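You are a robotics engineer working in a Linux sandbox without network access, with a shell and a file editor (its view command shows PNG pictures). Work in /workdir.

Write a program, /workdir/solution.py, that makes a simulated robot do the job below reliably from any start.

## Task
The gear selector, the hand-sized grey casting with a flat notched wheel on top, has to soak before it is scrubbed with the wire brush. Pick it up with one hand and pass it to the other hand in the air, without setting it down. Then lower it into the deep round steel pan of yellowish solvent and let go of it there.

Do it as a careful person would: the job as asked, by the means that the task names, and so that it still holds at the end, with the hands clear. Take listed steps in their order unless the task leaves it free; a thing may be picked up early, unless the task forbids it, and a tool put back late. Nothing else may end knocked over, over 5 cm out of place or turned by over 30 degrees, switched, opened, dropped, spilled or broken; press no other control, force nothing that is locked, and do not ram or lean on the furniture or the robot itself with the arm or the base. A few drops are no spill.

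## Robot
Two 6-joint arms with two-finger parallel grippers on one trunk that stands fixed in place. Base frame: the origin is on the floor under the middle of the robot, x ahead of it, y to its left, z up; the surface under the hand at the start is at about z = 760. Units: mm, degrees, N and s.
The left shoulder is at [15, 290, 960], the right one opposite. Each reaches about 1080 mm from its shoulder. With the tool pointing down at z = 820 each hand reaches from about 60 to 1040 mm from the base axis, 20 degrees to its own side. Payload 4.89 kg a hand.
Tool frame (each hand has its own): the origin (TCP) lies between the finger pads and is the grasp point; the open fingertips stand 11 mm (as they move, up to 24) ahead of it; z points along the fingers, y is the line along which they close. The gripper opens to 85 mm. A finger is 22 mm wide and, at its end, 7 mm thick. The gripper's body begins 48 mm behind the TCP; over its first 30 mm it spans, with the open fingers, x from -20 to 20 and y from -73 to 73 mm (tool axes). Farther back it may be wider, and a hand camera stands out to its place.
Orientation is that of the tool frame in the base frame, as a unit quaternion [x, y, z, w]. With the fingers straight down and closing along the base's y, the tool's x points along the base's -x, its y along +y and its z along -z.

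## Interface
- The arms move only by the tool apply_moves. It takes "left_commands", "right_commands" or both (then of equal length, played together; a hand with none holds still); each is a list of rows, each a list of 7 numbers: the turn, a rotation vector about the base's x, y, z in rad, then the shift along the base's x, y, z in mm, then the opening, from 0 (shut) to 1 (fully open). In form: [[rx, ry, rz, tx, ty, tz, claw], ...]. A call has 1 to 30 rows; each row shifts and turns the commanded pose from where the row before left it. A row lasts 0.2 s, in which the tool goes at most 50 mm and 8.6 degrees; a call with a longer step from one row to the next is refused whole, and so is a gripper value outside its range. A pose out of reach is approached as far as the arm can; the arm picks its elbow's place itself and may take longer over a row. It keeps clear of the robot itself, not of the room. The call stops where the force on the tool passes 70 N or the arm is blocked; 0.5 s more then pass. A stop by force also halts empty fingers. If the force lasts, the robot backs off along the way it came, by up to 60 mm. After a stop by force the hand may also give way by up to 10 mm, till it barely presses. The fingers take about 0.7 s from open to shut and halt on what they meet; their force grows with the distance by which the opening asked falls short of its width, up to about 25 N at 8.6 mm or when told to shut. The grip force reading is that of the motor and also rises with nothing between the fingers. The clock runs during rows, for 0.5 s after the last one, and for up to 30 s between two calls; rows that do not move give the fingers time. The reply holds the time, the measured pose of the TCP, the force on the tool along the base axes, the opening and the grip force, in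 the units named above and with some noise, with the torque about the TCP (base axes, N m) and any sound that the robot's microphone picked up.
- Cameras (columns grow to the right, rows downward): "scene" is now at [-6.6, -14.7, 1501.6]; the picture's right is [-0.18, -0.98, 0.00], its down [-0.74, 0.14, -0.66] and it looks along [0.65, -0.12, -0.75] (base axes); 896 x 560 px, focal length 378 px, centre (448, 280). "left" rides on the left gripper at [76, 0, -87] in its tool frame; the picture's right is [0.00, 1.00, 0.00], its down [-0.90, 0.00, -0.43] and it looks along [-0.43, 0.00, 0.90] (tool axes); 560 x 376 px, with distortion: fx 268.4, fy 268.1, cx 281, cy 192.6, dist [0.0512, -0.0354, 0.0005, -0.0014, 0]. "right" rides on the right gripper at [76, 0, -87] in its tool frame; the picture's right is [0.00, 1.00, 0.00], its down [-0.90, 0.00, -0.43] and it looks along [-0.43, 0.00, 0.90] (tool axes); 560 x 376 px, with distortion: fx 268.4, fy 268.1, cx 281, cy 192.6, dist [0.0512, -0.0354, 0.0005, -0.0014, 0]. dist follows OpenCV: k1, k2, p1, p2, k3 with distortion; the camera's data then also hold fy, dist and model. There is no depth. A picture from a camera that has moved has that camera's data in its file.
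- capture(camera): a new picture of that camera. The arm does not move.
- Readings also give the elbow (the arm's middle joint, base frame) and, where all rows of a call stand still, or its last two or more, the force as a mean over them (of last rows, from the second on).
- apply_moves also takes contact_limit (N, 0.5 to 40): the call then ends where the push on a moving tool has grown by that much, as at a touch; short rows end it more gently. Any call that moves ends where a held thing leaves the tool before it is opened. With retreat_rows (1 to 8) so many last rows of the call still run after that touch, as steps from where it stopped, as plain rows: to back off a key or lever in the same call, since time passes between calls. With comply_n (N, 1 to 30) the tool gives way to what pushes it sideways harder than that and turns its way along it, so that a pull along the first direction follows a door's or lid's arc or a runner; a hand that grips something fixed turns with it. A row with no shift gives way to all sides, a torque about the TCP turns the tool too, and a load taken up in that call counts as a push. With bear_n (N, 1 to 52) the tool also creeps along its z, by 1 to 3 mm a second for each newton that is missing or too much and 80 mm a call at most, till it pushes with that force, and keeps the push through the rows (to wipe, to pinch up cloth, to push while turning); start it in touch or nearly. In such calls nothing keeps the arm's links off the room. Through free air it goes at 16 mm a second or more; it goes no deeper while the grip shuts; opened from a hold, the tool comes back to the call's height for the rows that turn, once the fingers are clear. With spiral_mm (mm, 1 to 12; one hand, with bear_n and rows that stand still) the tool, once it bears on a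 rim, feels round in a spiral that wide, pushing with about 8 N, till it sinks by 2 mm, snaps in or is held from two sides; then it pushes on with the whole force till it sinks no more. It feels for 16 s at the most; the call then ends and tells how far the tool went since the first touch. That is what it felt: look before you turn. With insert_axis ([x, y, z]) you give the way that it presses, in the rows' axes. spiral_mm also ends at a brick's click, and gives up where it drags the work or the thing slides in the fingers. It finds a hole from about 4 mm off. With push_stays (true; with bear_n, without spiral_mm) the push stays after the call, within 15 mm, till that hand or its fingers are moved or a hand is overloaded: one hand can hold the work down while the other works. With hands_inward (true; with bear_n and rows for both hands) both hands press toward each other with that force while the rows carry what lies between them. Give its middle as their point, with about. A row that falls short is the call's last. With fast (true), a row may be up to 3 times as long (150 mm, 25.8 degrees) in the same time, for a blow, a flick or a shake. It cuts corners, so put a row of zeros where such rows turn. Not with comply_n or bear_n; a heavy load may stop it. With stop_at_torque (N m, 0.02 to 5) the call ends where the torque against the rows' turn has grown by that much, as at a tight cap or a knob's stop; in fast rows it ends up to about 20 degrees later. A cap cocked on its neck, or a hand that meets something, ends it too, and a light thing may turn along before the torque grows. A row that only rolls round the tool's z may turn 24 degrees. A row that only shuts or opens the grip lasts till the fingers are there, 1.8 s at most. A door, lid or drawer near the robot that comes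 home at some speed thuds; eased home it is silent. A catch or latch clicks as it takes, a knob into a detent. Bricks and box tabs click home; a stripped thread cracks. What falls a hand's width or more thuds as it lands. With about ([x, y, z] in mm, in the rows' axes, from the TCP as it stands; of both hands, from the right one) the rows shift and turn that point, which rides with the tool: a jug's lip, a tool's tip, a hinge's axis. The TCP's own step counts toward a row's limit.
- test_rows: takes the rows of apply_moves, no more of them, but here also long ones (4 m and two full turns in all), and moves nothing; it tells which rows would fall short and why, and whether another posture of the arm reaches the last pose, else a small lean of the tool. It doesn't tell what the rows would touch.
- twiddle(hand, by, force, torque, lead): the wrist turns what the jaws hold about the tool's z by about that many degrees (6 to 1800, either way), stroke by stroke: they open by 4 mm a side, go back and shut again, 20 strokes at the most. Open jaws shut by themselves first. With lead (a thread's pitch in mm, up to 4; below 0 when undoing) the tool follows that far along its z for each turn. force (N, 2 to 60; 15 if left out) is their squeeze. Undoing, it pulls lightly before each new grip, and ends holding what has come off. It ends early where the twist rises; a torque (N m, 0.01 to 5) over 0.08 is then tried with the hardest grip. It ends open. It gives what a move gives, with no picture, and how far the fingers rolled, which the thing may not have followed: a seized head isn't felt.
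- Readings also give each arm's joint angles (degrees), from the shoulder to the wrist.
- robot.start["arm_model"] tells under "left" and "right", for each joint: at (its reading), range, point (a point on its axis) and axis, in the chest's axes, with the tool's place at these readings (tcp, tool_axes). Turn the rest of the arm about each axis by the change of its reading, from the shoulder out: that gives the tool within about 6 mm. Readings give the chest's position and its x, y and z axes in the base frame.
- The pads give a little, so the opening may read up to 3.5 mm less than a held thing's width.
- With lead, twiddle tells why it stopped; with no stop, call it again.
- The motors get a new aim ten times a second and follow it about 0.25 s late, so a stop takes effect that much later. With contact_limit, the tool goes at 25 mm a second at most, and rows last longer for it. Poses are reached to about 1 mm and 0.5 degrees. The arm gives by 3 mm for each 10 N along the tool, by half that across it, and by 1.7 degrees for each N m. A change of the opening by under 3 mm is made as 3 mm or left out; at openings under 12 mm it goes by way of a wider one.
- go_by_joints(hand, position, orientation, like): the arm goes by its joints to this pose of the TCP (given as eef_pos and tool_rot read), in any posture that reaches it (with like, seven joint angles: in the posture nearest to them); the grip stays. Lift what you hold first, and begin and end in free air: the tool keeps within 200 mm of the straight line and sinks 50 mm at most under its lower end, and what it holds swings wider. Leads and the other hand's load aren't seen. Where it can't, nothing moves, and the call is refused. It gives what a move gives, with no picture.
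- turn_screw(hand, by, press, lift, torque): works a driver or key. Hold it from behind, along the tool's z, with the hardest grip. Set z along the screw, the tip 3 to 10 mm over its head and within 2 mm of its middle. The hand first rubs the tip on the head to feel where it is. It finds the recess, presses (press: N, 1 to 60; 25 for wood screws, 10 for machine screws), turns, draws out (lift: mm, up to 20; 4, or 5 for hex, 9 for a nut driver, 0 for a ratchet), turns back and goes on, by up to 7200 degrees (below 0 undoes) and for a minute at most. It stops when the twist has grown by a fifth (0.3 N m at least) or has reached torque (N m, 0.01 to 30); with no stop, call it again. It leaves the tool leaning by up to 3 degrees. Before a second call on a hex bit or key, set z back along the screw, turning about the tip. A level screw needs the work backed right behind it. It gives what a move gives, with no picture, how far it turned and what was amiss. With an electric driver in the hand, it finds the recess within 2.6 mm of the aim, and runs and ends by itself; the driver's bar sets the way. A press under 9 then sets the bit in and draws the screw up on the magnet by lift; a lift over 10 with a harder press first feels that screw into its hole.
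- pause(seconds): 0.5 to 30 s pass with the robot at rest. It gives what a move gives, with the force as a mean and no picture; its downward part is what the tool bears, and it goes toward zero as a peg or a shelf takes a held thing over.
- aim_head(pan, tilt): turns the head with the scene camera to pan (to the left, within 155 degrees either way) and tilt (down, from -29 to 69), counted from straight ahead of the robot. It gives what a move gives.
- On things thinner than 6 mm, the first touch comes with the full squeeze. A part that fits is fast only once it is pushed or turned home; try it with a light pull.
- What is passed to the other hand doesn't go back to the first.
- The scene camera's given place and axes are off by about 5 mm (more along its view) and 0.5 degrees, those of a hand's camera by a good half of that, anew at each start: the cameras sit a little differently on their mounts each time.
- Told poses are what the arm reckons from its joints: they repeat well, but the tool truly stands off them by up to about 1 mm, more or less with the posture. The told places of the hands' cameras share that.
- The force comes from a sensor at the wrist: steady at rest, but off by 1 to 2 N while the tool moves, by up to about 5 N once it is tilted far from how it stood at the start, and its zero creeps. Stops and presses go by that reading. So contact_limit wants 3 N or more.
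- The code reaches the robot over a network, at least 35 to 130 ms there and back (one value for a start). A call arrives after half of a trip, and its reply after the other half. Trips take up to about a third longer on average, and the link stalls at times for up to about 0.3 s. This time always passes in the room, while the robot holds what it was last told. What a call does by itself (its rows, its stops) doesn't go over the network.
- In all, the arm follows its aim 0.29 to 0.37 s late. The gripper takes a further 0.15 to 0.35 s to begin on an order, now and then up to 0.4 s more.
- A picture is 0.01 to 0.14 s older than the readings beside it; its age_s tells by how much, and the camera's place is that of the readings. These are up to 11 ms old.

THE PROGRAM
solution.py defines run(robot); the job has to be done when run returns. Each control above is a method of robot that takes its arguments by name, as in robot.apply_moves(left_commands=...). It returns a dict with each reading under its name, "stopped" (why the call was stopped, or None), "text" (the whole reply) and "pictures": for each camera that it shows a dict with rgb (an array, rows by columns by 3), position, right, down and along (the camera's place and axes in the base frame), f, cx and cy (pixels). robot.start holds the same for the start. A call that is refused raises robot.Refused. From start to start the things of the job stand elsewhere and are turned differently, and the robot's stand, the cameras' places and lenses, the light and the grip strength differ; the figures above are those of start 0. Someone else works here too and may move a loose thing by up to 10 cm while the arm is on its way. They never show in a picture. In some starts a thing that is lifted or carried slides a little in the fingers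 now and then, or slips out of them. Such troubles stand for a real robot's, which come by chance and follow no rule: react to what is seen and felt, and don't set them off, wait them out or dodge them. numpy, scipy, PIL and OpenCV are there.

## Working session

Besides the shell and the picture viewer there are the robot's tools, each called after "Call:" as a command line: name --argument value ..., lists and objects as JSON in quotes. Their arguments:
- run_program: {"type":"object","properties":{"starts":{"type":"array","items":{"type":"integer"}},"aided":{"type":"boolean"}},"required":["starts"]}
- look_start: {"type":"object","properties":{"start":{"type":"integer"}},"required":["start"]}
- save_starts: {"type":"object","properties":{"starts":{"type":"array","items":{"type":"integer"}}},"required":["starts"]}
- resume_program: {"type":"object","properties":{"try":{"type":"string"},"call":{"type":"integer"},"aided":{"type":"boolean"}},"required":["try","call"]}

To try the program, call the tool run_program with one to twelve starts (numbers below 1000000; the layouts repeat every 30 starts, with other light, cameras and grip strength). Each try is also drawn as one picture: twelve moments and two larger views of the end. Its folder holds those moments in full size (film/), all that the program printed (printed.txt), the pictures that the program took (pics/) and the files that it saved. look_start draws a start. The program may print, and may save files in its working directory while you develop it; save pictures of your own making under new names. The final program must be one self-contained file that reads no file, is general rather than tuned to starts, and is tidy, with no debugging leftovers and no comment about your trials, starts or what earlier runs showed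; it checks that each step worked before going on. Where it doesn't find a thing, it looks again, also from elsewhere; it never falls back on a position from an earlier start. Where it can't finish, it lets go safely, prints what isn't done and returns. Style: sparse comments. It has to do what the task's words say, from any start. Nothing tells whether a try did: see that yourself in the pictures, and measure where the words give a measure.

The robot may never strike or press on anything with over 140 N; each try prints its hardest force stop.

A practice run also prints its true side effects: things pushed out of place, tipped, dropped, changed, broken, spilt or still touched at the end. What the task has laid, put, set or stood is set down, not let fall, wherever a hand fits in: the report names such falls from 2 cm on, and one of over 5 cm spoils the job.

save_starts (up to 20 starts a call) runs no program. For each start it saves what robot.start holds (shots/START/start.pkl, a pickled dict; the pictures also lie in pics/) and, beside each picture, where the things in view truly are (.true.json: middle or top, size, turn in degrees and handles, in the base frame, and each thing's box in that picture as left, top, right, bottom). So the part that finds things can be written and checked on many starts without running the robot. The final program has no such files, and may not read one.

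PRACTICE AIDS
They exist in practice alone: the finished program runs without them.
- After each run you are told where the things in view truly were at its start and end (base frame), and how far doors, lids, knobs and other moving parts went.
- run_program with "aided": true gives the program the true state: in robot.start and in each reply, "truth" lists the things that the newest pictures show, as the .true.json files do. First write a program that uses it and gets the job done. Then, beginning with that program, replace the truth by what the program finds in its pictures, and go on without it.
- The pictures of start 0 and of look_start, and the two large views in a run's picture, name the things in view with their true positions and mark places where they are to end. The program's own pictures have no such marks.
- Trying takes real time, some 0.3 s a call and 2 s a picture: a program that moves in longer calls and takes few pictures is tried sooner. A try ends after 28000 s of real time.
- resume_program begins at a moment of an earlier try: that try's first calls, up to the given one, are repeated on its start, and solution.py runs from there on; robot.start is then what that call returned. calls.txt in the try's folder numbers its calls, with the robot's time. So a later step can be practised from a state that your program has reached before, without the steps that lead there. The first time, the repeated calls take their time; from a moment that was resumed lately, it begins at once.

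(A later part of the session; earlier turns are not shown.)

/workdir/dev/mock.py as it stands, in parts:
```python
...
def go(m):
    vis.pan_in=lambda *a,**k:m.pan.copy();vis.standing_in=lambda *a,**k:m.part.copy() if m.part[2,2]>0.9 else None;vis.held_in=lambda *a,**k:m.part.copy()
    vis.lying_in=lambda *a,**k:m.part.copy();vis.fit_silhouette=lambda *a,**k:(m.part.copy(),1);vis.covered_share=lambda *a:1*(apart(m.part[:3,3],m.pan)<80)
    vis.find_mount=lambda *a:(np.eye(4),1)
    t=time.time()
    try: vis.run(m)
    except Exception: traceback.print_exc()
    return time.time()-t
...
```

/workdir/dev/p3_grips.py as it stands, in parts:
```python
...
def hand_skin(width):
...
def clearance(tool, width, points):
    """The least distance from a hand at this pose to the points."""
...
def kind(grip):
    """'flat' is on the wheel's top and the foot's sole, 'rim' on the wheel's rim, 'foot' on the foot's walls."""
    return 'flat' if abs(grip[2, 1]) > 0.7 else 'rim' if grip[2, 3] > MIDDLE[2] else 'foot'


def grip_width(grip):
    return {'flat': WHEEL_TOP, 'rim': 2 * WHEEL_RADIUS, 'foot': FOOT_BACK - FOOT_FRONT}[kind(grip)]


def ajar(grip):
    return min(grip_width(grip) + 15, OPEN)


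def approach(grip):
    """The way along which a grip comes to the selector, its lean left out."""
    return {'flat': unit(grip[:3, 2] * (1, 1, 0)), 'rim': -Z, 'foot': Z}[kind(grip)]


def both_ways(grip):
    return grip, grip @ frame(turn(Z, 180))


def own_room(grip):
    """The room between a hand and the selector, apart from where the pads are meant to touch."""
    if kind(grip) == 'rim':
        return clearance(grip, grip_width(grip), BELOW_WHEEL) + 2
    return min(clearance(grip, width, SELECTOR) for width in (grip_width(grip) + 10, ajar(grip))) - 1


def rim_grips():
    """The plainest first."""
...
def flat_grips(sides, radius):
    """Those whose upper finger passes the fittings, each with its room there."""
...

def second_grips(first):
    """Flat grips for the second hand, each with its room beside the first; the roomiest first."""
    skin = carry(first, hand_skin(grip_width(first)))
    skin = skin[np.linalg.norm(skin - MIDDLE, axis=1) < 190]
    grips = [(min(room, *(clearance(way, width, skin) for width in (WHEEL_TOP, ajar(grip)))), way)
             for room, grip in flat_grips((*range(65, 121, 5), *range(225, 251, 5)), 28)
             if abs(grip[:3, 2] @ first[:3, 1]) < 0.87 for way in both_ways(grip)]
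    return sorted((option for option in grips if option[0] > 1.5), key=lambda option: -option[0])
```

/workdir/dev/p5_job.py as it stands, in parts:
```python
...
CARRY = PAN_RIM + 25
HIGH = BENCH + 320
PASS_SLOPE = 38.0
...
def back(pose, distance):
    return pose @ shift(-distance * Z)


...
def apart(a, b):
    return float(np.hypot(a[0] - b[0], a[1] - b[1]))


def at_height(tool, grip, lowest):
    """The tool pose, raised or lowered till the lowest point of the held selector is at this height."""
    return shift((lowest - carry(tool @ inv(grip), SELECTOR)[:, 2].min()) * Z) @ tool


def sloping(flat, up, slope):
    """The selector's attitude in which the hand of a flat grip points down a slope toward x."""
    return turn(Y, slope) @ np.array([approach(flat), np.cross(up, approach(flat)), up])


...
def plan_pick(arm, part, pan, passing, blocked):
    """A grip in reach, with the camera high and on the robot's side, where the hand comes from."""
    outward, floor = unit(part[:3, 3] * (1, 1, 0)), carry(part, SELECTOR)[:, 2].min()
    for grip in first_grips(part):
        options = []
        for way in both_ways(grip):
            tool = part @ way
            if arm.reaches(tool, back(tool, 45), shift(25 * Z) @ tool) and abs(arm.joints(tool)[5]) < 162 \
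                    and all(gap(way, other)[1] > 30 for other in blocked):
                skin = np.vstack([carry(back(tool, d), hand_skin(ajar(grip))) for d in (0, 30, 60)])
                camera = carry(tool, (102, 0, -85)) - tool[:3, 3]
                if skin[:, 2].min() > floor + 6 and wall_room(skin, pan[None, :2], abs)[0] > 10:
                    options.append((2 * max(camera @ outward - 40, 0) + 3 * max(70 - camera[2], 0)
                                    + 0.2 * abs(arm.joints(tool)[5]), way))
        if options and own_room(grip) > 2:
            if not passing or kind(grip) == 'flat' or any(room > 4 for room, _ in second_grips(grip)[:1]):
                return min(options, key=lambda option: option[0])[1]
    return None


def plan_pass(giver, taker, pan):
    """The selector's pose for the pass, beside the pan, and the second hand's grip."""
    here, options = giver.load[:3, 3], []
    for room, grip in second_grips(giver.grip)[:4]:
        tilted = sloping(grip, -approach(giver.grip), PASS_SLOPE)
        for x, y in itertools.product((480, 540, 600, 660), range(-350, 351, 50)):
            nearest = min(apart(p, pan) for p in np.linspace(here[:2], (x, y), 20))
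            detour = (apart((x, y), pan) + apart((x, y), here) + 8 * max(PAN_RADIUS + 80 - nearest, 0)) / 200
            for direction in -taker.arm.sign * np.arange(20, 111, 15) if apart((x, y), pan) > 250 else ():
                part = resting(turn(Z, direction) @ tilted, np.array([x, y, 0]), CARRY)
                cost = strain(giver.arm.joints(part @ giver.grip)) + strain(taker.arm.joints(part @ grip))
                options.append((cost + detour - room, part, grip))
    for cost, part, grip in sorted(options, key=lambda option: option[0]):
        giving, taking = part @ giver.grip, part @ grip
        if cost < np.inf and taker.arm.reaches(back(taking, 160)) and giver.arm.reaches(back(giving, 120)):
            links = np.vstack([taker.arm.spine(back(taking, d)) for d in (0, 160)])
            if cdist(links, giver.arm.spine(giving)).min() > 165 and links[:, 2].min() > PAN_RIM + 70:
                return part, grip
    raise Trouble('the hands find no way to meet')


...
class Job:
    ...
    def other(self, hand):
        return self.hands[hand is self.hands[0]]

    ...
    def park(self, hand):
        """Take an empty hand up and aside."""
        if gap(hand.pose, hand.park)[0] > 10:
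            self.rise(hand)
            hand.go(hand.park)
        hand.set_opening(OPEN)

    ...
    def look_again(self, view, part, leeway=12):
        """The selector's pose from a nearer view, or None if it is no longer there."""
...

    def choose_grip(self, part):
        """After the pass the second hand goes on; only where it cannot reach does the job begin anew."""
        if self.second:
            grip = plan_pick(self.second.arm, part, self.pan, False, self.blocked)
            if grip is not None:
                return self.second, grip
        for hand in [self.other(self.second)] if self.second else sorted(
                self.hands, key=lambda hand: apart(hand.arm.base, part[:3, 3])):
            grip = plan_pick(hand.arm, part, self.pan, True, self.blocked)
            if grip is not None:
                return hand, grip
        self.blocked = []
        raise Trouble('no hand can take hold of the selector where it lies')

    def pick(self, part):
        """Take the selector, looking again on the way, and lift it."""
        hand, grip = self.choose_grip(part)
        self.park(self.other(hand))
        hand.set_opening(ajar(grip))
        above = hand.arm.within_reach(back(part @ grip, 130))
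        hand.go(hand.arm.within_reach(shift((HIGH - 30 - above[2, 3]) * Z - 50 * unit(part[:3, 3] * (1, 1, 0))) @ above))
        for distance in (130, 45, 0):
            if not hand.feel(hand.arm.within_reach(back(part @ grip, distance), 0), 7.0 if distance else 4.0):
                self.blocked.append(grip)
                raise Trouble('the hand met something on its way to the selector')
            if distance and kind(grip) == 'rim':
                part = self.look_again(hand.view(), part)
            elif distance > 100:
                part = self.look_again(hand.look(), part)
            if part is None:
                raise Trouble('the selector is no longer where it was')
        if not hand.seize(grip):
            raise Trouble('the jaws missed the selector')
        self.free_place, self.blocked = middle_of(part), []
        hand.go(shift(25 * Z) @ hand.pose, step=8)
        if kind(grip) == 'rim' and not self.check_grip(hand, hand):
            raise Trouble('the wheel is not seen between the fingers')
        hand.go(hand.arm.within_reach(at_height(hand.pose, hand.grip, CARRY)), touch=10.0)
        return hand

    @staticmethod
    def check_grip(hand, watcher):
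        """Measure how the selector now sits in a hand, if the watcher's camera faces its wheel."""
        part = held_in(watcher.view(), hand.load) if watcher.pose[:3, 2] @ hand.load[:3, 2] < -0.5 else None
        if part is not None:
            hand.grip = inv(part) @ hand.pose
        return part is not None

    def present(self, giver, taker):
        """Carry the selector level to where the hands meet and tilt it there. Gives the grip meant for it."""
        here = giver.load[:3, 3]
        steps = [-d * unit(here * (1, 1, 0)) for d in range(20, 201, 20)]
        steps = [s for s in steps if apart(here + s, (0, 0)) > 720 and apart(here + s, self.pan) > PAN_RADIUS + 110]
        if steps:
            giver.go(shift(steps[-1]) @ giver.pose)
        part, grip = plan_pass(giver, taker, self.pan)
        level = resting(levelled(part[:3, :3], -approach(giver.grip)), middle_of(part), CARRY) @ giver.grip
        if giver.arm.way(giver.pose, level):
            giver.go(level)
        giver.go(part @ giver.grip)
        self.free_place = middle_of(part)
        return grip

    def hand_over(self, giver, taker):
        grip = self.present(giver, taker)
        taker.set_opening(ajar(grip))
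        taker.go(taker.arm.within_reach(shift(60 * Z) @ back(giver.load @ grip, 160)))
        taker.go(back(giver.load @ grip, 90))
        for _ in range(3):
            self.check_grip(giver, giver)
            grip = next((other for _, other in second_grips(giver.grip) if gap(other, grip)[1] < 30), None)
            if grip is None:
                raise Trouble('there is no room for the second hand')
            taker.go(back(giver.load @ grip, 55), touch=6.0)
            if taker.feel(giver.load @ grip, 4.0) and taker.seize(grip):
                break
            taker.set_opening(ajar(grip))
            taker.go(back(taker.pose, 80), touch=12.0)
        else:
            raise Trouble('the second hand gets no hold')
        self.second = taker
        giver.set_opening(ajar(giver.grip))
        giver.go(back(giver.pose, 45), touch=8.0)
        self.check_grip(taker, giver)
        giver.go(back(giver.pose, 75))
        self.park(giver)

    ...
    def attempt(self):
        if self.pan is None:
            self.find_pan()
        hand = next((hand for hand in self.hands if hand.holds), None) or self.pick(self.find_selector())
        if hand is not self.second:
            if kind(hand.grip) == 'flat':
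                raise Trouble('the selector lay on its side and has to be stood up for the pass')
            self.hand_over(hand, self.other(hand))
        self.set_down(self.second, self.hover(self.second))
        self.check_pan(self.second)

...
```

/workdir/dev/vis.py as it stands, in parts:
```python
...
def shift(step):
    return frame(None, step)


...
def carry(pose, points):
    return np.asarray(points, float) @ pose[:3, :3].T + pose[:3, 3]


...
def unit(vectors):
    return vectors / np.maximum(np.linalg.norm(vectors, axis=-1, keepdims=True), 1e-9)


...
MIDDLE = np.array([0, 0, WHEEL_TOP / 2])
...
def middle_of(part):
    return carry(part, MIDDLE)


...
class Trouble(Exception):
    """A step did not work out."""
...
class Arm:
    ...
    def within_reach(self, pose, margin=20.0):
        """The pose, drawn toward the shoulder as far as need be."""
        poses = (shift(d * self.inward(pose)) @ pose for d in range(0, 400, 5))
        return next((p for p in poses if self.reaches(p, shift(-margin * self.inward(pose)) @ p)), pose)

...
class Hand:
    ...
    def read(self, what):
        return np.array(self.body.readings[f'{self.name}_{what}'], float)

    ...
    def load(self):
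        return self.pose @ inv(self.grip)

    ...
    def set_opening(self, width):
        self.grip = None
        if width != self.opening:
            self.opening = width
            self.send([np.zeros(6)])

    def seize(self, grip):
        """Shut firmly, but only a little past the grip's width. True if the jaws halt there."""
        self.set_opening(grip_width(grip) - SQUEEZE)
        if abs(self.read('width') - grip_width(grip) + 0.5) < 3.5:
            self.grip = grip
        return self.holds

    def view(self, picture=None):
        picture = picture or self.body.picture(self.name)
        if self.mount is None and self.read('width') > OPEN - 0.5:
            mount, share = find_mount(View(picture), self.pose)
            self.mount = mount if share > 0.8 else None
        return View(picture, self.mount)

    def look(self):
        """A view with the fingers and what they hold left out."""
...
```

```bash
cd /workdir && python - <<'E'
import re
p='dev/p3_grips.py';s=open(p).read()
old=s[s.index('def second_grips(first):'):]
new='''def second_grips(first):
    """Grips for the second hand, each with its room beside the first, the roomiest first. One of the two is flat."""
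    skin = carry(first, hand_skin(grip_width(first)))
    skin = skin[np.linalg.norm(skin - MIDDLE, axis=1) < 190]
    if kind(first) == 'flat':
        grips = [(own_room(grip), grip) for grip in itertools.islice(rim_grips(), 60)]
    else:
        grips = [(room, grip) for room, grip in flat_grips((*range(65, 121, 5), *range(225, 251, 5)), 28)
                 if abs(grip[:3, 2] @ first[:3, 1]) < 0.87]
    grips = [(min(room, *(clearance(way, width, skin) for width in (grip_width(way), ajar(way)))), way)
             for room, grip in grips for way in both_ways(grip)]
    return sorted((option for option in grips if option[0] > 1.5), key=lambda option: -option[0])
'''
s=s.replace(old,new);open(p,'w').write(s)

p='dev/p5_job.py';s=open(p).read()
s=s.replace('''        if options and own_room(grip) > 2:
            if not passing or kind(grip) == 'flat' or any(room > 4 for room, _ in second_grips(grip)[:1]):
                return min(options, key=lambda option: option[0])[1]
''','''        if options and own_room(grip) > 2:
            way = min(options, key=lambda option: option[0])[1]
            if not passing or any(room > 4 for room, _ in second_grips(way)):
                return way
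''')
s=s.replace('''        tilted = sloping(grip, -approach(giver.grip), PASS_SLOPE)
''','''        flat, other, hand = (grip, giver.grip, taker) if kind(grip) == 'flat' else (giver.grip, grip, giver)
        tilted = sloping(flat, -approach(other), PASS_SLOPE)
''')
s=s.replace("for direction in -taker.arm.sign * np.arange","for direction in -hand.arm.sign * np.arange")
old=s[s.index('    def choose_grip'):s.index('    def pick(')]
new='''    def choose_grip(self, part):
        """After the pass the second hand goes on; only where it cannot reach does the job begin anew."""
        hands = sorted(self.hands, key=lambda hand: apart(hand.arm.base, part[:3, 3]))
        choices = [(self.second, False)] if self.second else []
        choices += [(hand, passing) for passing in (True, False) for hand in hands if hand is not self.second]
        for hand, passing in choices:
            grip = plan_pick(hand.arm, part, self.pan, passing, self.blocked)
            if grip is not None:
                return hand, grip
        self.blocked = []
        raise Trouble('no hand can take hold of the selector where it lies')

'''
s=s.replace(old,new)
s=s.replace('''        hand.go(hand.arm.within_reach(at_height(hand.pose, hand.grip, CARRY)), touch=10.0)
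        return hand
''','''        self.bring_in(hand)
        return hand

    def bring_in(self, hand):
        """Raise the selector above the pan's rim, drawing it toward the robot and out of the clutter."""
        here, step = middle_of(hand.load), np.zeros(3)
        while np.linalg.norm(step) < 200 and apart(here + step, (0, 0)) > 740 and apart(here + step, self.pan) > 250:
            step -= 10 * unit(here * (1, 1, 0))
        hand.go(hand.arm.within_reach(at_height(shift(step) @ hand.pose, hand.grip, CARRY)), touch=10.0)
        self.free_place = middle_of(hand.load)
''')
s=s.replace('"""Take the selector, looking again on the way, and lift it."""','"""Take the selector, looking again on the way."""')
old=s[s.index("        here = giver.load[:3, 3]\n        steps"):s.index("        part, grip = plan_pass(giver")]
s=s.replace(old,'')
s=s.replace('''            self.check_grip(giver, giver)
            grip = next''','''            self.check_grip(giver, taker if kind(grip) == 'rim' else giver)
            grip = next''')
s=s.replace('''            if kind(hand.grip) == 'flat':
                raise Trouble('the selector lay on its side and has to be stood up for the pass')
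''','')
open(p,'w').write(s)
E
./build.sh; (OMP_NUM_THREADS=1 timeout 500 python dev/mock.py x 0 > /tmp/m0.txt 2>&1 &) ; OMP_NUM_THREADS=1 timeout 500 python dev/mock.py lL 1 > /tmp/m1.txt 2>&1; cat /tmp/m0.txt /tmp/m1.txt
```

```text
1139 solution.py
0 [821. 151.] pan [ 567. -186.] clock 135 cpu 2 end 31 arms 207 hands 7.1 low 33 wall 6  l:rim5 r:flat52 []
1 [1028.  117.] pan [ 521. -379.] clock 147 cpu 3 end 41 arms 169 hands 6.5 low 33 wall 16  l:rim35 r:flat52 []
2 [977.  55.] pan [ 485. -116.] clock 144 cpu 2 end 31 arms 252 hands 13.1 low 32 wall 6  l:rim20 r:flat52 []
3 [777. 279.] pan [ 568. -214.] clock 127 cpu 1 end 31 arms 237 hands 7.1 low 33 wall 6  l:rim5 r:flat52 []
4 [820. 144.] pan [ 521. -129.] clock 130 cpu 1 end 31 arms 252 hands 7.1 low 33 wall 6  l:rim5 r:flat52 []
5 [808.  79.] pan [539. -69.] clock 133 cpu 2 end 31 arms 252 hands 7.1 low 33 wall 6  l:rim5 r:flat52 []
6 [817.  94.] pan [501.  12.] clock 126 cpu 1 end 31 arms 226 hands 7.1 low 33 wall 6  l:rim5 r:flat52 []
7 [1023.  195.] pan [567.  90.] clock 128 cpu 2 end 31 arms 221 hands 13.1 low 32 wall 6  l:rim20 r:flat52 []
8 [905. 107.] pan [ 453. -131.] clock 128 cpu 1 end 31 arms 246 hands 9.0 low 33 wall 6  l:rim0 r:flat52 []
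9 [740.  97.] pan [480. -30.] clock 144 cpu 2 end 31 arms 247 hands 7.1 low 33 wall 6  l:rim5 r:flat52 []
10 [849. 214.] pan [ 607. -287.] clock 147 cpu 2 end 31 arms 252 hands 7.1 low 33 wall 6  l:rim5 r:flat52 []
11 [780. 131.] pan [499. -22.] clock 144 cpu 1 end 31 arms 252 hands 7.1 low 33 wall 6  l:rim5 r:flat52 []
12 [834.  97.] pan [ 626. -295.] clock 125 cpu 2 end 31 arms 252 hands 7.1 low 33 wall 6  l:rim5 r:flat52 []
13 [949. 119.] pan [ 544. -353.] clock 127 cpu 1 end 28 arms 231 hands 5.1 low 32 wall 6  l:rim10 r:flat52 []
14 [871.  93.] pan [ 607. -207.] clock 138 cpu 1 end 31 arms 236 hands 7.1 low 33 wall 6  l:rim5 r:flat52 []
15 [976.  52.] pan [ 453. -290.] clock 119 cpu 2 end 43 arms 270 hands 9.9 low 32 wall 19  l:rim20 r:flat52 []
16 [876.  88.] pan [ 609. -188.] clock 125 cpu 1 end 31 arms 252 hands 7.1 low 33 wall 6  l:rim5 r:flat52 []
17 [885. 103.] pan [543. -45.] clock 141 cpu 2 end 31 arms 252 hands 7.1 low 33 wall 6  l:rim5 r:flat52 []
18 [980. 106.] pan [576. -24.] clock 135 cpu 2 end 44 arms 267 hands 6.1 low 32 wall 18  l:rim20 r:flat52 []
19 [822.  78.] pan [ 520. -342.] clock 116 cpu 1 end 31 arms 252 hands 7.1 low 33 wall 6  l:rim5 r:flat52 []
20 [874. 192.] pan [ 535. -254.] clock 135 cpu 2 end 31 arms 207 hands 7.1 low 33 wall 6  l:rim5 r:flat52 []
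21 [927. 117.] pan [576. -13.] clock 127 cpu 1 end 31 arms 238 hands 9.6 low 30 wall 6  l:rim7 r:flat52 []
22 [1051.  196.] pan [ 600. -221.] clock 131 cpu 2 end 31 arms 214 hands 19.9 low 34 wall 6  l:rim45 r:flat52 []
23 [891. 107.] pan [ 635. -372.] clock 123 cpu 1 end 31 arms 252 hands 7.1 low 33 wall 6  l:rim5 r:flat52 []
24 [833.  89.] pan [ 477. -212.] clock 127 cpu 1 end 31 arms 237 hands 7.1 low 33 wall 6  l:rim5 r:flat52 []
25 [1032.  101.] pan [ 533. -363.] clock 146 cpu 3 end 41 arms 169 hands 6.5 low 33 wall 16  l:rim35 r:flat52 []
26 [885. 142.] pan [ 540. -248.] clock 120 cpu 2 end 31 arms 252 hands 7.1 low 33 wall 6  l:rim5 r:flat52 []
27 [963. 209.] pan [615.  87.] clock 113 cpu 1 end 31 arms 239 hands 6.9 low 33 wall 6  l:rim5 r:flat52 []
28 [872.  90.] pan [ 536. -251.] clock 133 cpu 1 end 31 arms 236 hands 7.1 low 33 wall 6  l:rim5 r:flat52 []
29 [935. 159.] pan [628.  39.] clock 114 cpu 1 end 31 arms 226 hands 6.9 low 33 wall 6  l:rim5 r:flat52 []
0 [821. 151.] pan [ 567. -186.] clock 171 cpu 29 end 7 arms 258 hands 5.9 low 22 wall 31 (4, array([563., 231.])) l:rim5 l:flat42 r:rim48 []
1 [1028.  117.] pan [ 521. -379.] clock 188 cpu 4 end 31 arms 277 hands 4.8 low 33 wall 6 (5, array([585., 135.])) l:rim35 l:foot48 r:flat52 []
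2 [977.  55.] pan [ 485. -116.] clock 172 cpu 2 end 31 arms 232 hands 4.1 low 32 wall 6 (1, array([616.,  55.])) l:rim20 l:foot5 r:flat52 []
3 [777. 279.] pan [ 568. -214.] clock 172 cpu 2 end 31 arms 258 hands 4.1 low 33 wall 6 (1, array([660., 271.])) l:rim5 l:foot5 r:flat52 []
4 [820. 144.] pan [ 521. -129.] clock 191 cpu 29 end 7 arms 258 hands 5.9 low 22 wall 31 (4, array([608., 242.])) l:rim5 l:flat42 r:rim48 []
5 [808.  79.] pan [539. -69.] clock 161 cpu 6 end 3 arms 252 hands 0.7 low 28 wall 38 (2, array([799., 222.])) l:rim5 l:flat18 r:rim44 []
6 [817.  94.] pan [501.  12.] clock 151 cpu 8 end 249 arms 450 hands 999.0 low 33 wall 91 (5, array([591., 245.])) l:rim5 ['the left arm has no way to [466. 262. 920.]', 'the left arm has no way to [466. 262. 920.]', 'the left arm has no way to [466. 262. 920.]']
7 [1023.  195.] pan [567.  90.] clock 156 cpu 6 end 7 arms 247 hands 2.7 low 23 wall 25 (2, array([745., 154.])) l:rim20 l:flat33 r:rim41 []
8 [905. 107.] pan [ 453. -131.] clock 172 cpu 4 end 4 arms 248 hands 1.4 low 32 wall 37 (4, array([796., 150.])) l:rim0 l:flat29 r:rim42 []
9 [740.  97.] pan [480. -30.] clock 178 cpu 6 end 7 arms 247 hands 2.7 low 23 wall 15 (2, array([548., 161.])) l:rim5 l:flat33 r:rim41 []
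10 [849. 214.] pan [ 607. -287.] clock 191 cpu 2 end 31 arms 290 hands 4.8 low 33 wall 6 (5, array([628., 118.])) l:rim5 l:foot48 r:flat52 []
11 [780. 131.] pan [499. -22.] clock 170 cpu 2 end 31 arms 258 hands 4.1 low 33 wall 6 (1, array([675., 173.])) l:rim5 l:foot5 r:flat52 []
12 [834.  97.] pan [ 626. -295.] clock 173 cpu 2 end 31 arms 258 hands 4.1 low 33 wall 6 (1, array([773., -35.])) l:rim5 r:foot5 l:flat52 []
13 [949. 119.] pan [ 544. -353.] clock 161 cpu 2 end 31 arms 258 hands 4.1 low 32 wall 6 (1, array([674., 118.])) l:rim10 l:foot5 r:flat52 []
14 [871.  93.] pan [ 607. -207.] clock 154 cpu 3 end 7 arms 263 hands 6.5 low 32 wall 31 (3, array([712.,  87.])) l:rim5 l:flat27 r:rim51 []
15 [976.  52.] pan [ 453. -290.] clock 249 cpu 12 end 40 arms 156 hands 8.4 low 6 wall 11 (3, array([ 579., -141.])) l:rim20 r:flat40 r:rim5 l:flat52 ['the hands find no way to meet']
16 [876.  88.] pan [ 609. -188.] clock 169 cpu 2 end 31 arms 258 hands 4.1 low 33 wall 6 (1, array([853.,  38.])) l:rim5 l:foot5 r:flat52 []
17 [885. 103.] pan [543. -45.] clock 168 cpu 11 end 3 arms 247 hands 1.0 low 32 wall 38 (4, array([727.,  72.])) l:rim5 l:flat29 r:rim41 []
18 [980. 106.] pan [576. -24.] clock 189 cpu 3 end 31 arms 190 hands 4.8 low 32 wall 6 (5, array([580., 385.])) l:rim20 l:foot48 r:flat52 []
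19 [822.  78.] pan [ 520. -342.] clock 165 cpu 2 end 31 arms 290 hands 4.8 low 33 wall 6 (5, array([706.,   0.])) l:rim5 l:foot48 r:flat52 []
20 [874. 192.] pan [ 535. -254.] clock 170 cpu 27 end 7 arms 258 hands 5.9 low 22 wall 39 (4, array([600., 159.])) l:rim5 l:flat42 r:rim48 []
21 [927. 117.] pan [576. -13.] clock 161 cpu 6 end 7 arms 247 hands 2.7 low 23 wall 39 (2, array([620., 210.])) l:rim7 l:flat33 r:rim41 []
22 [1051.  196.] pan [ 600. -221.] clock 131 cpu 2 end 31 arms 214 hands 19.9 low 34 wall 6  l:rim45 r:flat52 []
23 [891. 107.] pan [ 635. -372.] clock 151 cpu 3 end 7 arms 263 hands 6.5 low 32 wall 39 (3, array([734.,  96.])) l:rim5 l:flat27 r:rim51 []
24 [833.  89.] pan [ 477. -212.] clock 127 cpu 1 end 31 arms 237 hands 7.1 low 33 wall 6  l:rim5 r:flat52 []
25 [1032.  101.] pan [ 533. -363.] clock 170 cpu 25 end 7 arms 224 hands 5.9 low 22 wall 39 (4, array([529., 229.])) l:rim35 l:flat42 r:rim48 []
26 [885. 142.] pan [ 540. -248.] clock 167 cpu 2 end 31 arms 258 hands 4.1 low 33 wall 6 (1, array([789., 207.])) l:rim5 l:foot5 r:flat52 []
27 [963. 209.] pan [615.  87.] clock 169 cpu 2 end 31 arms 193 hands 4.1 low 33 wall 6 (1, array([640., 367.])) l:rim5 l:foot5 r:flat52 []
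28 [872.  90.] pan [ 536. -251.] clock 161 cpu 5 end 7 arms 247 hands 2.7 low 23 wall 39 (2, array([535., 129.])) l:rim5 l:flat33 r:rim41 []
29 [935. 159.] pan [628.  39.] clock 162 cpu 5 end 7 arms 247 hands 2.7 low 23 wall 39 (2, array([674., 269.])) l:rim5 l:flat33 r:rim41 []
```

```bash
cd /workdir && cat dev/xwrap.py dev/mkx.sh /tmp/x2.py; python - <<'E'
p='dev/p3_grips.py';s=open(p).read()
s=s.replace("    skin = carry(first, hand_skin(grip_width(first)))\n    skin = skin[np.linalg.norm(skin - MIDDLE, axis=1) < 190]","    skin = carry(first, np.vstack([hand_skin(grip_width(first)), hand_skin(ajar(first))]))\n    skin = skin[np.linalg.norm(skin - MIDDLE, axis=1) < 190]")
open(p,'w').write(s)
p='dev/p5_job.py';s=open(p).read()
old=s[s.index('    def pick('):s.index("        if not hand.seize(grip):")]
new='''    def reach_for(self, hand, grip, part):
        """Bring an open hand to its grip, looking again on the way. False if the selector has gone."""
        above = hand.arm.within_reach(back(part @ grip, 130))
        step = (HIGH - 30 - above[2, 3]) * Z - 50 * unit(part[:3, 3] * (1, 1, 0))
        hand.go(hand.arm.within_reach(shift(step) @ above))
        for distance in (130, 45):
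            hand.go(hand.arm.within_reach(back(part @ grip, distance), 0), touch=7.0)
            if kind(grip) == 'rim' or distance > 100:
                part = self.look_again(hand.view() if kind(grip) == 'rim' else hand.look(), part)
            if part is None:
                return False
        hand.go(hand.arm.within_reach(part @ grip, 0), touch=4.0)
        return True

    def pick(self, part):
        hand, grip = self.choose_grip(part)
        self.park(self.other(hand))
        hand.set_opening(ajar(grip))
        self.blocked.append(grip)
        found = self.reach_for(hand, grip, part)
        self.blocked = []
        if not found:
            raise Trouble('the selector is no longer where it was')
'''
s=s.replace(old,new)
s=s.replace("self.free_place, self.blocked = middle_of(part), []","self.free_place = middle_of(hand.load)")
open(p,'w').write(s)
E
./build.sh; (OMP_NUM_THREADS=1 timeout 500 python dev/mock.py x 0 > /tmp/m0.txt 2>&1 &) ; OMP_NUM_THREADS=1 timeout 560 python dev/mock.py lL 1 > /tmp/m1.txt 2>&1; cat /tmp/m0.txt | cut -c1-130; grep -v "foot5 " /tmp/m1.txt
```

```text
MODEL={'left': {'at': [18.31, 9.0, 0.0, 82.45, 91.51, 90.02, 18.32], 'range': [[-170.0, 170.0], [-95.0, 112.0], [0.0, 0.0], [2.0, 164.0], [-66.0, 273.0], [-170.0, 170.0], [-175.0, 175.0]], 'point': [[60.0, 420.0, 0.0], [16.7, 289.0, 0.0], [16.7, 289.0, 0.0], [120.9, 392.5, 419.8], [492.9, 269.4, 409.8], [453.1, 148.8, 409.8], [548.1, 117.4, 309.9]], 'axis': [[0.0, 0.0, -1.0], [0.3141, 0.9494, 0.0], [0.0, 0.0, 0.0], [0.3141, 0.9494, 0.0], [-0.3141, -0.9494, 0.0], [0.9494, -0.3141, 0.001], [-0.001, 0.0, 1.0]], 'slides': [False, False, False, False, False, False, False], 'tcp': [548.2, 117.4, 167.9], 'tool_axes': [[-1.0, -0.0002, -0.001], [-0.0002, 1.0, 0.0], [0.001, 0.0, -1.0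]]}, 'right': {'at': [-16.41, 11.56, 0.0, 88.74, 100.38, 89.91, -16.35], 'range': [[-170.0, 170.0], [-95.0, 112.0], [0.0, 0.0], [2.0, 164.0], [-66.0, 273.0], [-170.0, 170.0], [-175.0, 175.0]], 'point': [[60.0, -420.0, 0.0], [99.0, -287.6, 0.0], [99.0, -287.6, 0.0], [143.7, -437.4, 416.4], [513.6, -546.3, 346.3], [549.5, -424.5, 346.3], [645.6, -452.7, 246.4]], 'axis': [[0.0, 0.0, 1.0], [0.2826, 0.9592, 0.0], [0.0, 0.0, 0.0], [0.2826, 0.9592, 0.0], [-0.2826, -0.9592, 0.0], [-0.9592, 0.2826, -0.0013], [0.0017, 0.0012, -1.0]], 'slides': [False, False, False, False, False, False, False], 'tcp': [645.9, -452.5, 104.3], 'tool_axes': [[-1.0, 0.0011, -0.0017], [0.0011, 1.0, 0.0012], [0.0017, 0.0012, -1.0]]}}
class Wrap:
    def __init__(s,r):
        s.r=r;s.start=dict(r.start);s.start.setdefault('arm_model',MODEL);s.Refused=r.Refused
        s.start['pictures']={c:r.capture(camera=c)['pictures'][c] for c in('left','right')}
    def __getattr__(s,n): return getattr(s.r,n)
#!/bin/bash
cd /workdir; ./build.sh >/dev/null; cat dev/vis.py dev/xhead.py $1 > solution.py; python -c "import ast;ast.parse(open('solution.py').read())"
MODEL={'left': {'at': [18.31, 9.0, 0.0, 82.45, 91.51, 90.02, 18.32], 'range': [[-170.0, 170.0], [-95.0, 112.0], [0.0, 0.0], [2.0, 164.0], [-66.0, 273.0], [-170.0, 170.0], [-175.0, 175.0]], 'point': [[60.0, 420.0, 0.0], [16.7, 289.0, 0.0], [16.7, 289.0, 0.0], [120.9, 392.5, 419.8], [492.9, 269.4, 409.8], [453.1, 148.8, 409.8], [548.1, 117.4, 309.9]], 'axis': [[0.0, 0.0, -1.0], [0.3141, 0.9494, 0.0], [0.0, 0.0, 0.0], [0.3141, 0.9494, 0.0], [-0.3141, -0.9494, 0.0], [0.9494, -0.3141, 0.001], [-0.001, 0.0, 1.0]], 'slides': [False, False, False, False, False, False, False], 'tcp': [548.2, 117.4, 167.9], 'tool_axes': [[-1.0, -0.0002, -0.001], [-0.0002, 1.0, 0.0], [0.001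, 0.0, -1.0]]}, 'right': {'at': [-16.41, 11.56, 0.0, 88.74, 100.38, 89.91, -16.35], 'range': [[-170.0, 170.0], [-95.0, 112.0], [0.0, 0.0], [2.0, 164.0], [-66.0, 273.0], [-170.0, 170.0], [-175.0, 175.0]], 'point': [[60.0, -420.0, 0.0], [99.0, -287.6, 0.0], [99.0, -287.6, 0.0], [143.7, -437.4, 416.4], [513.6, -546.3, 346.3], [549.5, -424.5, 346.3], [645.6, -452.7, 246.4]], 'axis': [[0.0, 0.0, 1.0], [0.2826, 0.9592, 0.0], [0.0, 0.0, 0.0], [0.2826, 0.9592, 0.0], [-0.2826, -0.9592, 0.0], [-0.9592, 0.2826, -0.0013], [0.0017, 0.0012, -1.0]], 'slides': [False, False, False, False, False, False, False], 'tcp': [645.9, -452.5, 104.3], 'tool_axes': [[-1.0, 0.0011, -0.0017], [0.0011, 1.0, 0.0012], [0.0017, 0.0012, -1.0]]}}
class Wrap:
    def __init__(s,r):
        s.r=r;s.start=dict(r.start);s.start.setdefault('arm_model',MODEL);s.Refused=r.Refused
        s.start['pictures']={c:r.capture(camera=c)['pictures'][c] for c in('left','right')}
    def __getattr__(s,n): return getattr(s.r,n)

def aimed(target, dist, azim, tilt, spin=0):
    """tool pose whose camera looks at target from dist, tilted from vertical toward azim"""
    d=turn(Z,azim)@turn(Y,tilt)@Z
    along=-d
    rot=turn(np.cross(Z,d)/max(np.linalg.norm(np.cross(Z,d)),1e-9),tilt)@turn(Z,spin)@turn(Y,18)@DOWN
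    cam=np.array(target)+dist*d
    return frame(rot,cam-rot@np.array([76,0,-87.]))
def run(robot):
    w=Wrap(robot);b=Body(w);L,R=b.hands
    log=[dict(call='start',reply=w.start)]
    R.go(frame(DOWN,(430,-560,1100)))
    c=(732,190,790)
    for dist,az,tilt in [(380,0,0),(220,0,0),(220,0,20),(220,90,30),(220,180,35),(220,270,30),(220,225,45),(220,135,45),(220,270,55)]:
        try: L.go(L.arm.within_reach(aimed(c,dist,az,tilt)))
        except Trouble as t: print(t);continue
        r=robot.capture(camera='left');log.append(dict(call='capture',reply=r,tool=L.pose,mount=L.mount))
        print(L.pose[:3,3])
    L.go(frame(DOWN,(600,200,1100)))
    L.go(frame(DOWN,(430,560,1100)))
    for pan,tilt in ():
        robot.aim_head(pan=pan,tilt=tilt)
        r=robot.capture(camera='scene');log.append(dict(call='capture',reply=r))
    pickle.dump(log,open('log.pkl','wb'))
1145 solution.py
0 [821. 151.] pan [ 567. -186.] clock 135 cpu 2 end 31 arms 207 hands 7.1 low 33 wall 6  l:rim5 r:flat52 []
1 [1028.  117.] pan [ 521. -379.] clock 147 cpu 4 end 41 arms 169 hands 6.5 low 33 wall 16  l:rim35 r:flat52 []
2 [977.  55.] pan [ 485. -116.] clock 144 cpu 2 end 31 arms 252 hands 13.1 low 32 wall 6  l:rim20 r:flat52 []
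3 [777. 279.] pan [ 568. -214.] clock 127 cpu 2 end 31 arms 237 hands 7.1 low 33 wall 6  l:rim5 r:flat52 []
4 [820. 144.] pan [ 521. -129.] clock 130 cpu 2 end 31 arms 252 hands 7.1 low 33 wall 6  l:rim5 r:flat52 []
5 [808.  79.] pan [539. -69.] clock 133 cpu 2 end 31 arms 252 hands 7.1 low 33 wall 6  l:rim5 r:flat52 []
6 [817.  94.] pan [501.  12.] clock 126 cpu 2 end 31 arms 226 hands 7.1 low 33 wall 6  l:rim5 r:flat52 []
7 [1023.  195.] pan [567.  90.] clock 128 cpu 2 end 31 arms 221 hands 13.1 low 32 wall 6  l:rim20 r:flat52 []
8 [905. 107.] pan [ 453. -131.] clock 128 cpu 2 end 31 arms 246 hands 9.0 low 33 wall 6  l:rim0 r:flat52 []
9 [740.  97.] pan [480. -30.] clock 144 cpu 2 end 31 arms 247 hands 7.1 low 33 wall 6  l:rim5 r:flat52 []
10 [849. 214.] pan [ 607. -287.] clock 147 cpu 2 end 31 arms 252 hands 7.1 low 33 wall 6  l:rim5 r:flat52 []
11 [780. 131.] pan [499. -22.] clock 144 cpu 2 end 31 arms 252 hands 7.1 low 33 wall 6  l:rim5 r:flat52 []
12 [834.  97.] pan [ 626. -295.] clock 125 cpu 2 end 31 arms 252 hands 7.1 low 33 wall 6  l:rim5 r:flat52 []
13 [949. 119.] pan [ 544. -353.] clock 127 cpu 2 end 28 arms 231 hands 5.1 low 32 wall 6  l:rim10 r:flat52 []
14 [871.  93.] pan [ 607. -207.] clock 138 cpu 2 end 31 arms 236 hands 7.1 low 33 wall 6  l:rim5 r:flat52 []
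15 [976.  52.] pan [ 453. -290.] clock 119 cpu 2 end 43 arms 270 hands 9.9 low 32 wall 19  l:rim20 r:flat52 []
16 [876.  88.] pan [ 609. -188.] clock 125 cpu 2 end 31 arms 252 hands 7.1 low 33 wall 6  l:rim5 r:flat52 []
17 [885. 103.] pan [543. -45.] clock 141 cpu 2 end 31 arms 252 hands 7.1 low 33 wall 6  l:rim5 r:flat52 []
18 [980. 106.] pan [576. -24.] clock 135 cpu 2 end 44 arms 267 hands 6.1 low 32 wall 18  l:rim20 r:flat52 []
19 [822.  78.] pan [ 520. -342.] clock 116 cpu 2 end 31 arms 252 hands 7.1 low 33 wall 6  l:rim5 r:flat52 []
20 [874. 192.] pan [ 535. -254.] clock 135 cpu 2 end 31 arms 207 hands 7.1 low 33 wall 6  l:rim5 r:flat52 []
21 [927. 117.] pan [576. -13.] clock 127 cpu 2 end 31 arms 238 hands 9.6 low 30 wall 6  l:rim7 r:flat52 []
22 [1051.  196.] pan [ 600. -221.] clock 131 cpu 2 end 31 arms 214 hands 19.9 low 34 wall 6  l:rim45 r:flat52 []
23 [891. 107.] pan [ 635. -372.] clock 123 cpu 2 end 31 arms 252 hands 7.1 low 33 wall 6  l:rim5 r:flat52 []
24 [833.  89.] pan [ 477. -212.] clock 127 cpu 2 end 31 arms 237 hands 7.1 low 33 wall 6  l:rim5 r:flat52 []
25 [1032.  101.] pan [ 533. -363.] clock 146 cpu 4 end 41 arms 169 hands 6.5 low 33 wall 16  l:rim35 r:flat52 []
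26 [885. 142.] pan [ 540. -248.] clock 120 cpu 2 end 31 arms 252 hands 7.1 low 33 wall 6  l:rim5 r:flat52 []
27 [963. 209.] pan [615.  87.] clock 113 cpu 2 end 31 arms 239 hands 6.9 low 33 wall 6  l:rim5 r:flat52 []
28 [872.  90.] pan [ 536. -251.] clock 133 cpu 2 end 31 arms 236 hands 7.1 low 33 wall 6  l:rim5 r:flat52 []
29 [935. 159.] pan [628.  39.] clock 114 cpu 2 end 31 arms 226 hands 6.9 low 33 wall 6  l:rim5 r:flat52 []
0 [821. 151.] pan [ 567. -186.] clock 171 cpu 39 end 7 arms 258 hands 5.9 low 22 wall 31 (4, array([563., 231.])) l:rim5 l:flat42 r:rim48 []
1 [1028.  117.] pan [ 521. -379.] clock 188 cpu 5 end 31 arms 277 hands 4.8 low 33 wall 6 (5, array([585., 135.])) l:rim35 l:foot48 r:flat52 []
4 [820. 144.] pan [ 521. -129.] clock 191 cpu 48 end 7 arms 258 hands 5.9 low 22 wall 31 (4, array([608., 242.])) l:rim5 l:flat42 r:rim48 []
5 [808.  79.] pan [539. -69.] clock 218 cpu 16 end 6 arms 258 hands 5.9 low 1 wall 31 (2, array([799., 222.])) l:rim5 l:flat18 l:flat33 r:rim48 ['the hands find no way to meet']
6 [817.  94.] pan [501.  12.] clock 187 cpu 6 end 31 arms 115 hands 4.8 low 33 wall 6 (5, array([591., 245.])) l:rim5 r:foot48 l:flat52 ['the left arm has no way to [466. 262. 920.]']
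7 [1023.  195.] pan [567.  90.] clock 156 cpu 9 end 6 arms 258 hands 5.9 low 23 wall 25 (2, array([745., 154.])) l:rim20 l:flat33 r:rim48 []
8 [905. 107.] pan [ 453. -131.] clock 237 cpu 7 end 31 arms 207 hands 7.1 low 6 wall 6 (4, array([796., 150.])) l:rim0 l:flat29 l:rim5 r:flat52 ['the hands find no way to meet']
9 [740.  97.] pan [480. -30.] clock 178 cpu 10 end 6 arms 258 hands 5.9 low 23 wall 15 (2, array([548., 161.])) l:rim5 l:flat33 r:rim48 []
10 [849. 214.] pan [ 607. -287.] clock 191 cpu 4 end 31 arms 290 hands 4.8 low 33 wall 6 (5, array([628., 118.])) l:rim5 l:foot48 r:flat52 []
14 [871.  93.] pan [ 607. -207.] clock 155 cpu 4 end 7 arms 263 hands 6.5 low 32 wall 31 (3, array([712.,  87.])) l:rim5 l:flat27 r:rim51 []
15 [976.  52.] pan [ 453. -290.] clock 249 cpu 17 end 40 arms 156 hands 8.4 low 6 wall 11 (3, array([ 579., -141.])) l:rim20 r:flat40 r:rim5 l:flat52 ['the hands find no way to meet']
17 [885. 103.] pan [543. -45.] clock 165 cpu 21 end 7 arms 261 hands 6.1 low 24 wall 39 (4, array([727.,  72.])) l:rim5 r:flat50 l:rim50 []
18 [980. 106.] pan [576. -24.] clock 189 cpu 4 end 31 arms 190 hands 4.8 low 32 wall 6 (5, array([580., 385.])) l:rim20 l:foot48 r:flat52 []
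19 [822.  78.] pan [ 520. -342.] clock 165 cpu 3 end 31 arms 290 hands 4.8 low 33 wall 6 (5, array([706.,   0.])) l:rim5 l:foot48 r:flat52 []
20 [874. 192.] pan [ 535. -254.] clock 170 cpu 48 end 7 arms 258 hands 5.9 low 22 wall 39 (4, array([600., 159.])) l:rim5 l:flat42 r:rim48 []
21 [927. 117.] pan [576. -13.] clock 161 cpu 9 end 6 arms 258 hands 5.9 low 23 wall 31 (2, array([620., 210.])) l:rim7 l:flat33 r:rim48 []
22 [1051.  196.] pan [ 600. -221.] clock 131 cpu 3 end 31 arms 214 hands 19.9 low 34 wall 6  l:rim45 r:flat52 []
23 [891. 107.] pan [ 635. -372.] clock 151 cpu 4 end 7 arms 215 hands 6.5 low 32 wall 39 (3, array([734.,  96.])) l:rim5 l:flat27 r:rim51 []
24 [833.  89.] pan [ 477. -212.] clock 127 cpu 2 end 31 arms 237 hands 7.1 low 33 wall 6  l:rim5 r:flat52 []
25 [1032.  101.] pan [ 533. -363.] clock 170 cpu 47 end 7 arms 224 hands 5.9 low 22 wall 39 (4, array([529., 229.])) l:rim35 l:flat42 r:rim48 []
28 [872.  90.] pan [ 536. -251.] clock 161 cpu 9 end 6 arms 258 hands 5.9 low 23 wall 31 (2, array([535., 129.])) l:rim5 l:flat33 r:rim48 []
29 [935. 159.] pan [628.  39.] clock 162 cpu 9 end 6 arms 258 hands 5.9 low 23 wall 31 (2, array([674., 269.])) l:rim5 l:flat33 r:rim48 []
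```

View /workdir/runs/015_start7/film.png

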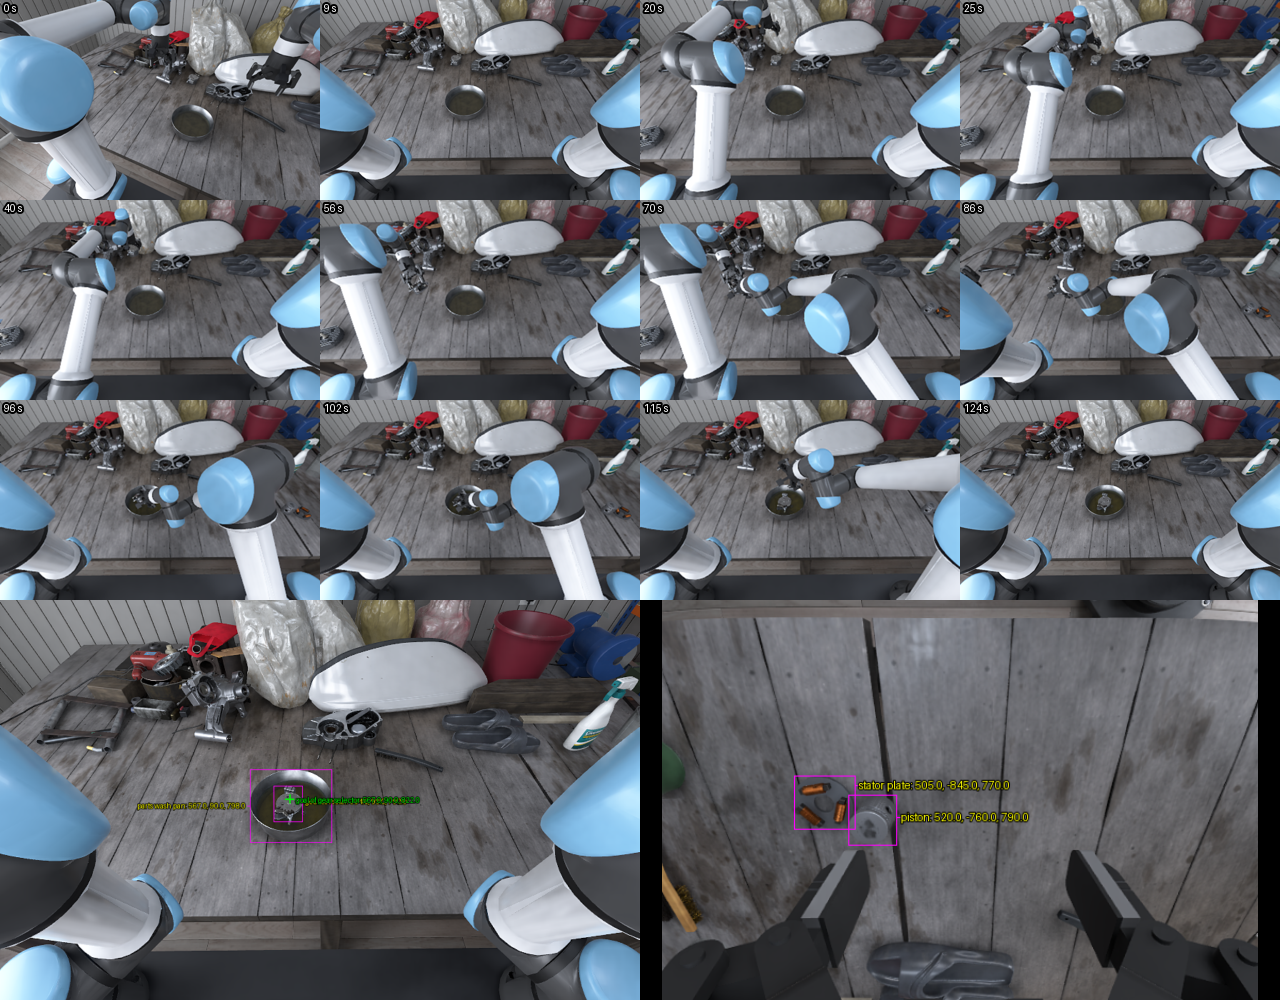

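```bash
cd /workdir && python dev/show.py 015_start7 14 60
```

```text
 14  32.4 apply_m empt:1074/pick:966/feel:704/do:756 l [1023.  194.  809.] w85.2 F[-0.9, -0.2, 0.9]
 15  33.7 apply_m 5/seize:723/set_opening:719/do:756 l [1023.  194.  809.] w76.4 F[-1.5, -0.9, 0.4]
 16  35.5 apply_m 74/pick:978/go:712/feel:704/do:756 l [1024.  194.  834.] w76.4 F[-0.9, -0.2, -4.0]
 17   0.0 capture heck_grip:987/view:729/picture:767 left part [1023.  194.  785.] tilt 0 l: [-0.6 -0.1 49.1] z[-0.34 -0.05 -0.94]
 18  39.6 apply_m 74/pick:981/go:712/feel:704/do:756 l [999. 199. 911.] w76.4 F[-1.0, -0.2, -3.5]
 19  42.7 apply_m present:998/go:712/feel:704/do:756 l [803. 160. 910.] w76.4 F[-0.9, -0.2, -3.7]
 20  49.7 apply_m resent:1003/go:712/feel:704/do:756 l [677. 290. 918.] w76.4 F[3.0, 0.2, -5.5]
 21  54.3 apply_m resent:1003/go:712/feel:704/do:756 l [608. 361. 921.] w76.4 F[1.2, 0.0, -2.3]
 22  55.6 apply_m d_over:1009/set_opening:719/do:756 r [ 380. -621. 1100.] w70.4 F[-0.3, 0.0, -0.4]
 23  62.3 apply_m d_over:1010/go:712/feel:704/do:756 r [ 497.  240. 1080.] w70.4 F[-0.6, -1.6, -0.9]
 24  63.1 apply_m d_over:1010/go:712/feel:704/do:756 r [ 497.  243. 1080.] w70.4 F[-1.0, -1.9, -0.5]
 25  64.8 apply_m d_over:1011/go:712/feel:704/do:756 r [533. 285. 976.] w70.4 F[-0.5, -1.4, -0.4]
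 26   0.0 capture heck_grip:987/view:729/picture:767 left part [590. 337. 881.] tilt 37 l: [-0.3 -0.  49.7] z[-0.34 -0.06 -0.94]
 27  67.1 apply_m d_over:1017/go:712/feel:704/do:756 r [549. 306. 955.] w70.4 F[-0.4, -1.3, -1.3]
 28  70.0 apply_m 078/hand_over:1018/feel:704/do:756 r [578. 339. 920.] w70.4 F[-1.0, -1.8, -1.2]
 29  71.5 apply_m 8/seize:723/set_opening:719/do:756 r [578. 339. 921.] w55.2 F[-0.9, -2.1, -0.6]
 30  72.7 apply_m d_over:1025/set_opening:719/do:756 l [609. 361. 921.] w85.2 F[1.6, 0.1, 1.9]
 31  75.2 apply_m d_over:1026/go:712/feel:704/do:756 l [639. 379. 949.] w85.2 F[1.1, -0.1, 1.4]
 32   0.0 capture heck_grip:987/view:729/picture:767 left part [590. 337. 880.] tilt 37 r: [-23.3 -19.2  27.8] z[ 0.52  0.86 -0.  ]
 33  76.8 apply_m d_over:1028/go:712/feel:704/do:756 l [690. 410. 994.] w85.2 F[1.4, -0.1, 1.4]
 34  78.9 apply_m 96/rise:891/go:712/feel:704/do:756 l [ 689.  411. 1030.] w85.2 F[1.5, 0.3, 1.3]
 35  85.6 apply_m 29/park:897/go:712/feel:704/do:756 l [ 404.  605. 1095.] w85.2 F[0.8, 0.1, -0.4]
 36  87.4 apply_m 29/park:897/go:712/feel:704/do:756 l [ 380.  621. 1100.] w85.2 F[0.1, -0.6, 0.2]
 37  90.8 apply_m /hover:1035/go:712/feel:704/do:756 r [563. 106. 965.] w55.2 F[-0.5, -1.0, -5.3]
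 38   0.0 capture 1036/look:737/view:729/picture:767 right part [571. 100. 925.] tilt 43 r: [-22.8 -19.5  27.7] z[ 0.51  0.86 -0.  ]
 39  96.3 apply_m 1079/set_down:1045/feel:704/do:756 r [564. 106. 848.] w55.2 F[-1.1, -1.0, -4.4]
 40  99.3 apply_m 1079/set_down:1046/feel:704/do:756 r [564. 107. 829.] w55.2 F[-0.7, -1.5, -3.5]
 41 100.6 apply_m t_down:1054/set_opening:719/do:756 r [564. 107. 829.] w62.8 F[-0.8, -1.4, -1.0]
 42 102.1 apply_m 1079/set_down:1055/feel:704/do:756 r [564. 107. 820.] w62.8 F[-0.9, -1.3, -0.4]
 43 103.4 apply_m t_down:1056/set_opening:719/do:756 r [563. 106. 820.] w85.2 F[-1.4, -1.4, -1.2]
 44 104.4 apply_m t_down:1057/go:712/feel:704/do:756 r [564. 108. 827.] w85.2 F[-0.7, -1.2, -2.2]
 45 107.8 apply_m t_down:1060/go:712/feel:704/do:756 r [533.  76. 880.] w85.2 F[-0.5, -0.8, -1.2]
 46 114.5 apply_m 03/rise:891/go:712/feel:704/do:756 r [ 533.   76. 1030.] w85.2 F[-0.7, -1.3, -1.4]
 47 118.0 apply_m verlook:905/go:712/feel:704/do:756 r [ 597.   89. 1040.] w85.2 F[-0.1, -0.3, 0.2]
 48   0.0 capture :906/look:737/view:729/picture:767 right part [562.  97. 764.] tilt 0
 49 124.0 apply_m 69/park:897/go:712/feel:704/do:756 r [ 380. -620. 1101.] w85.2 F[-0.2, -0.1, 0.1]
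```

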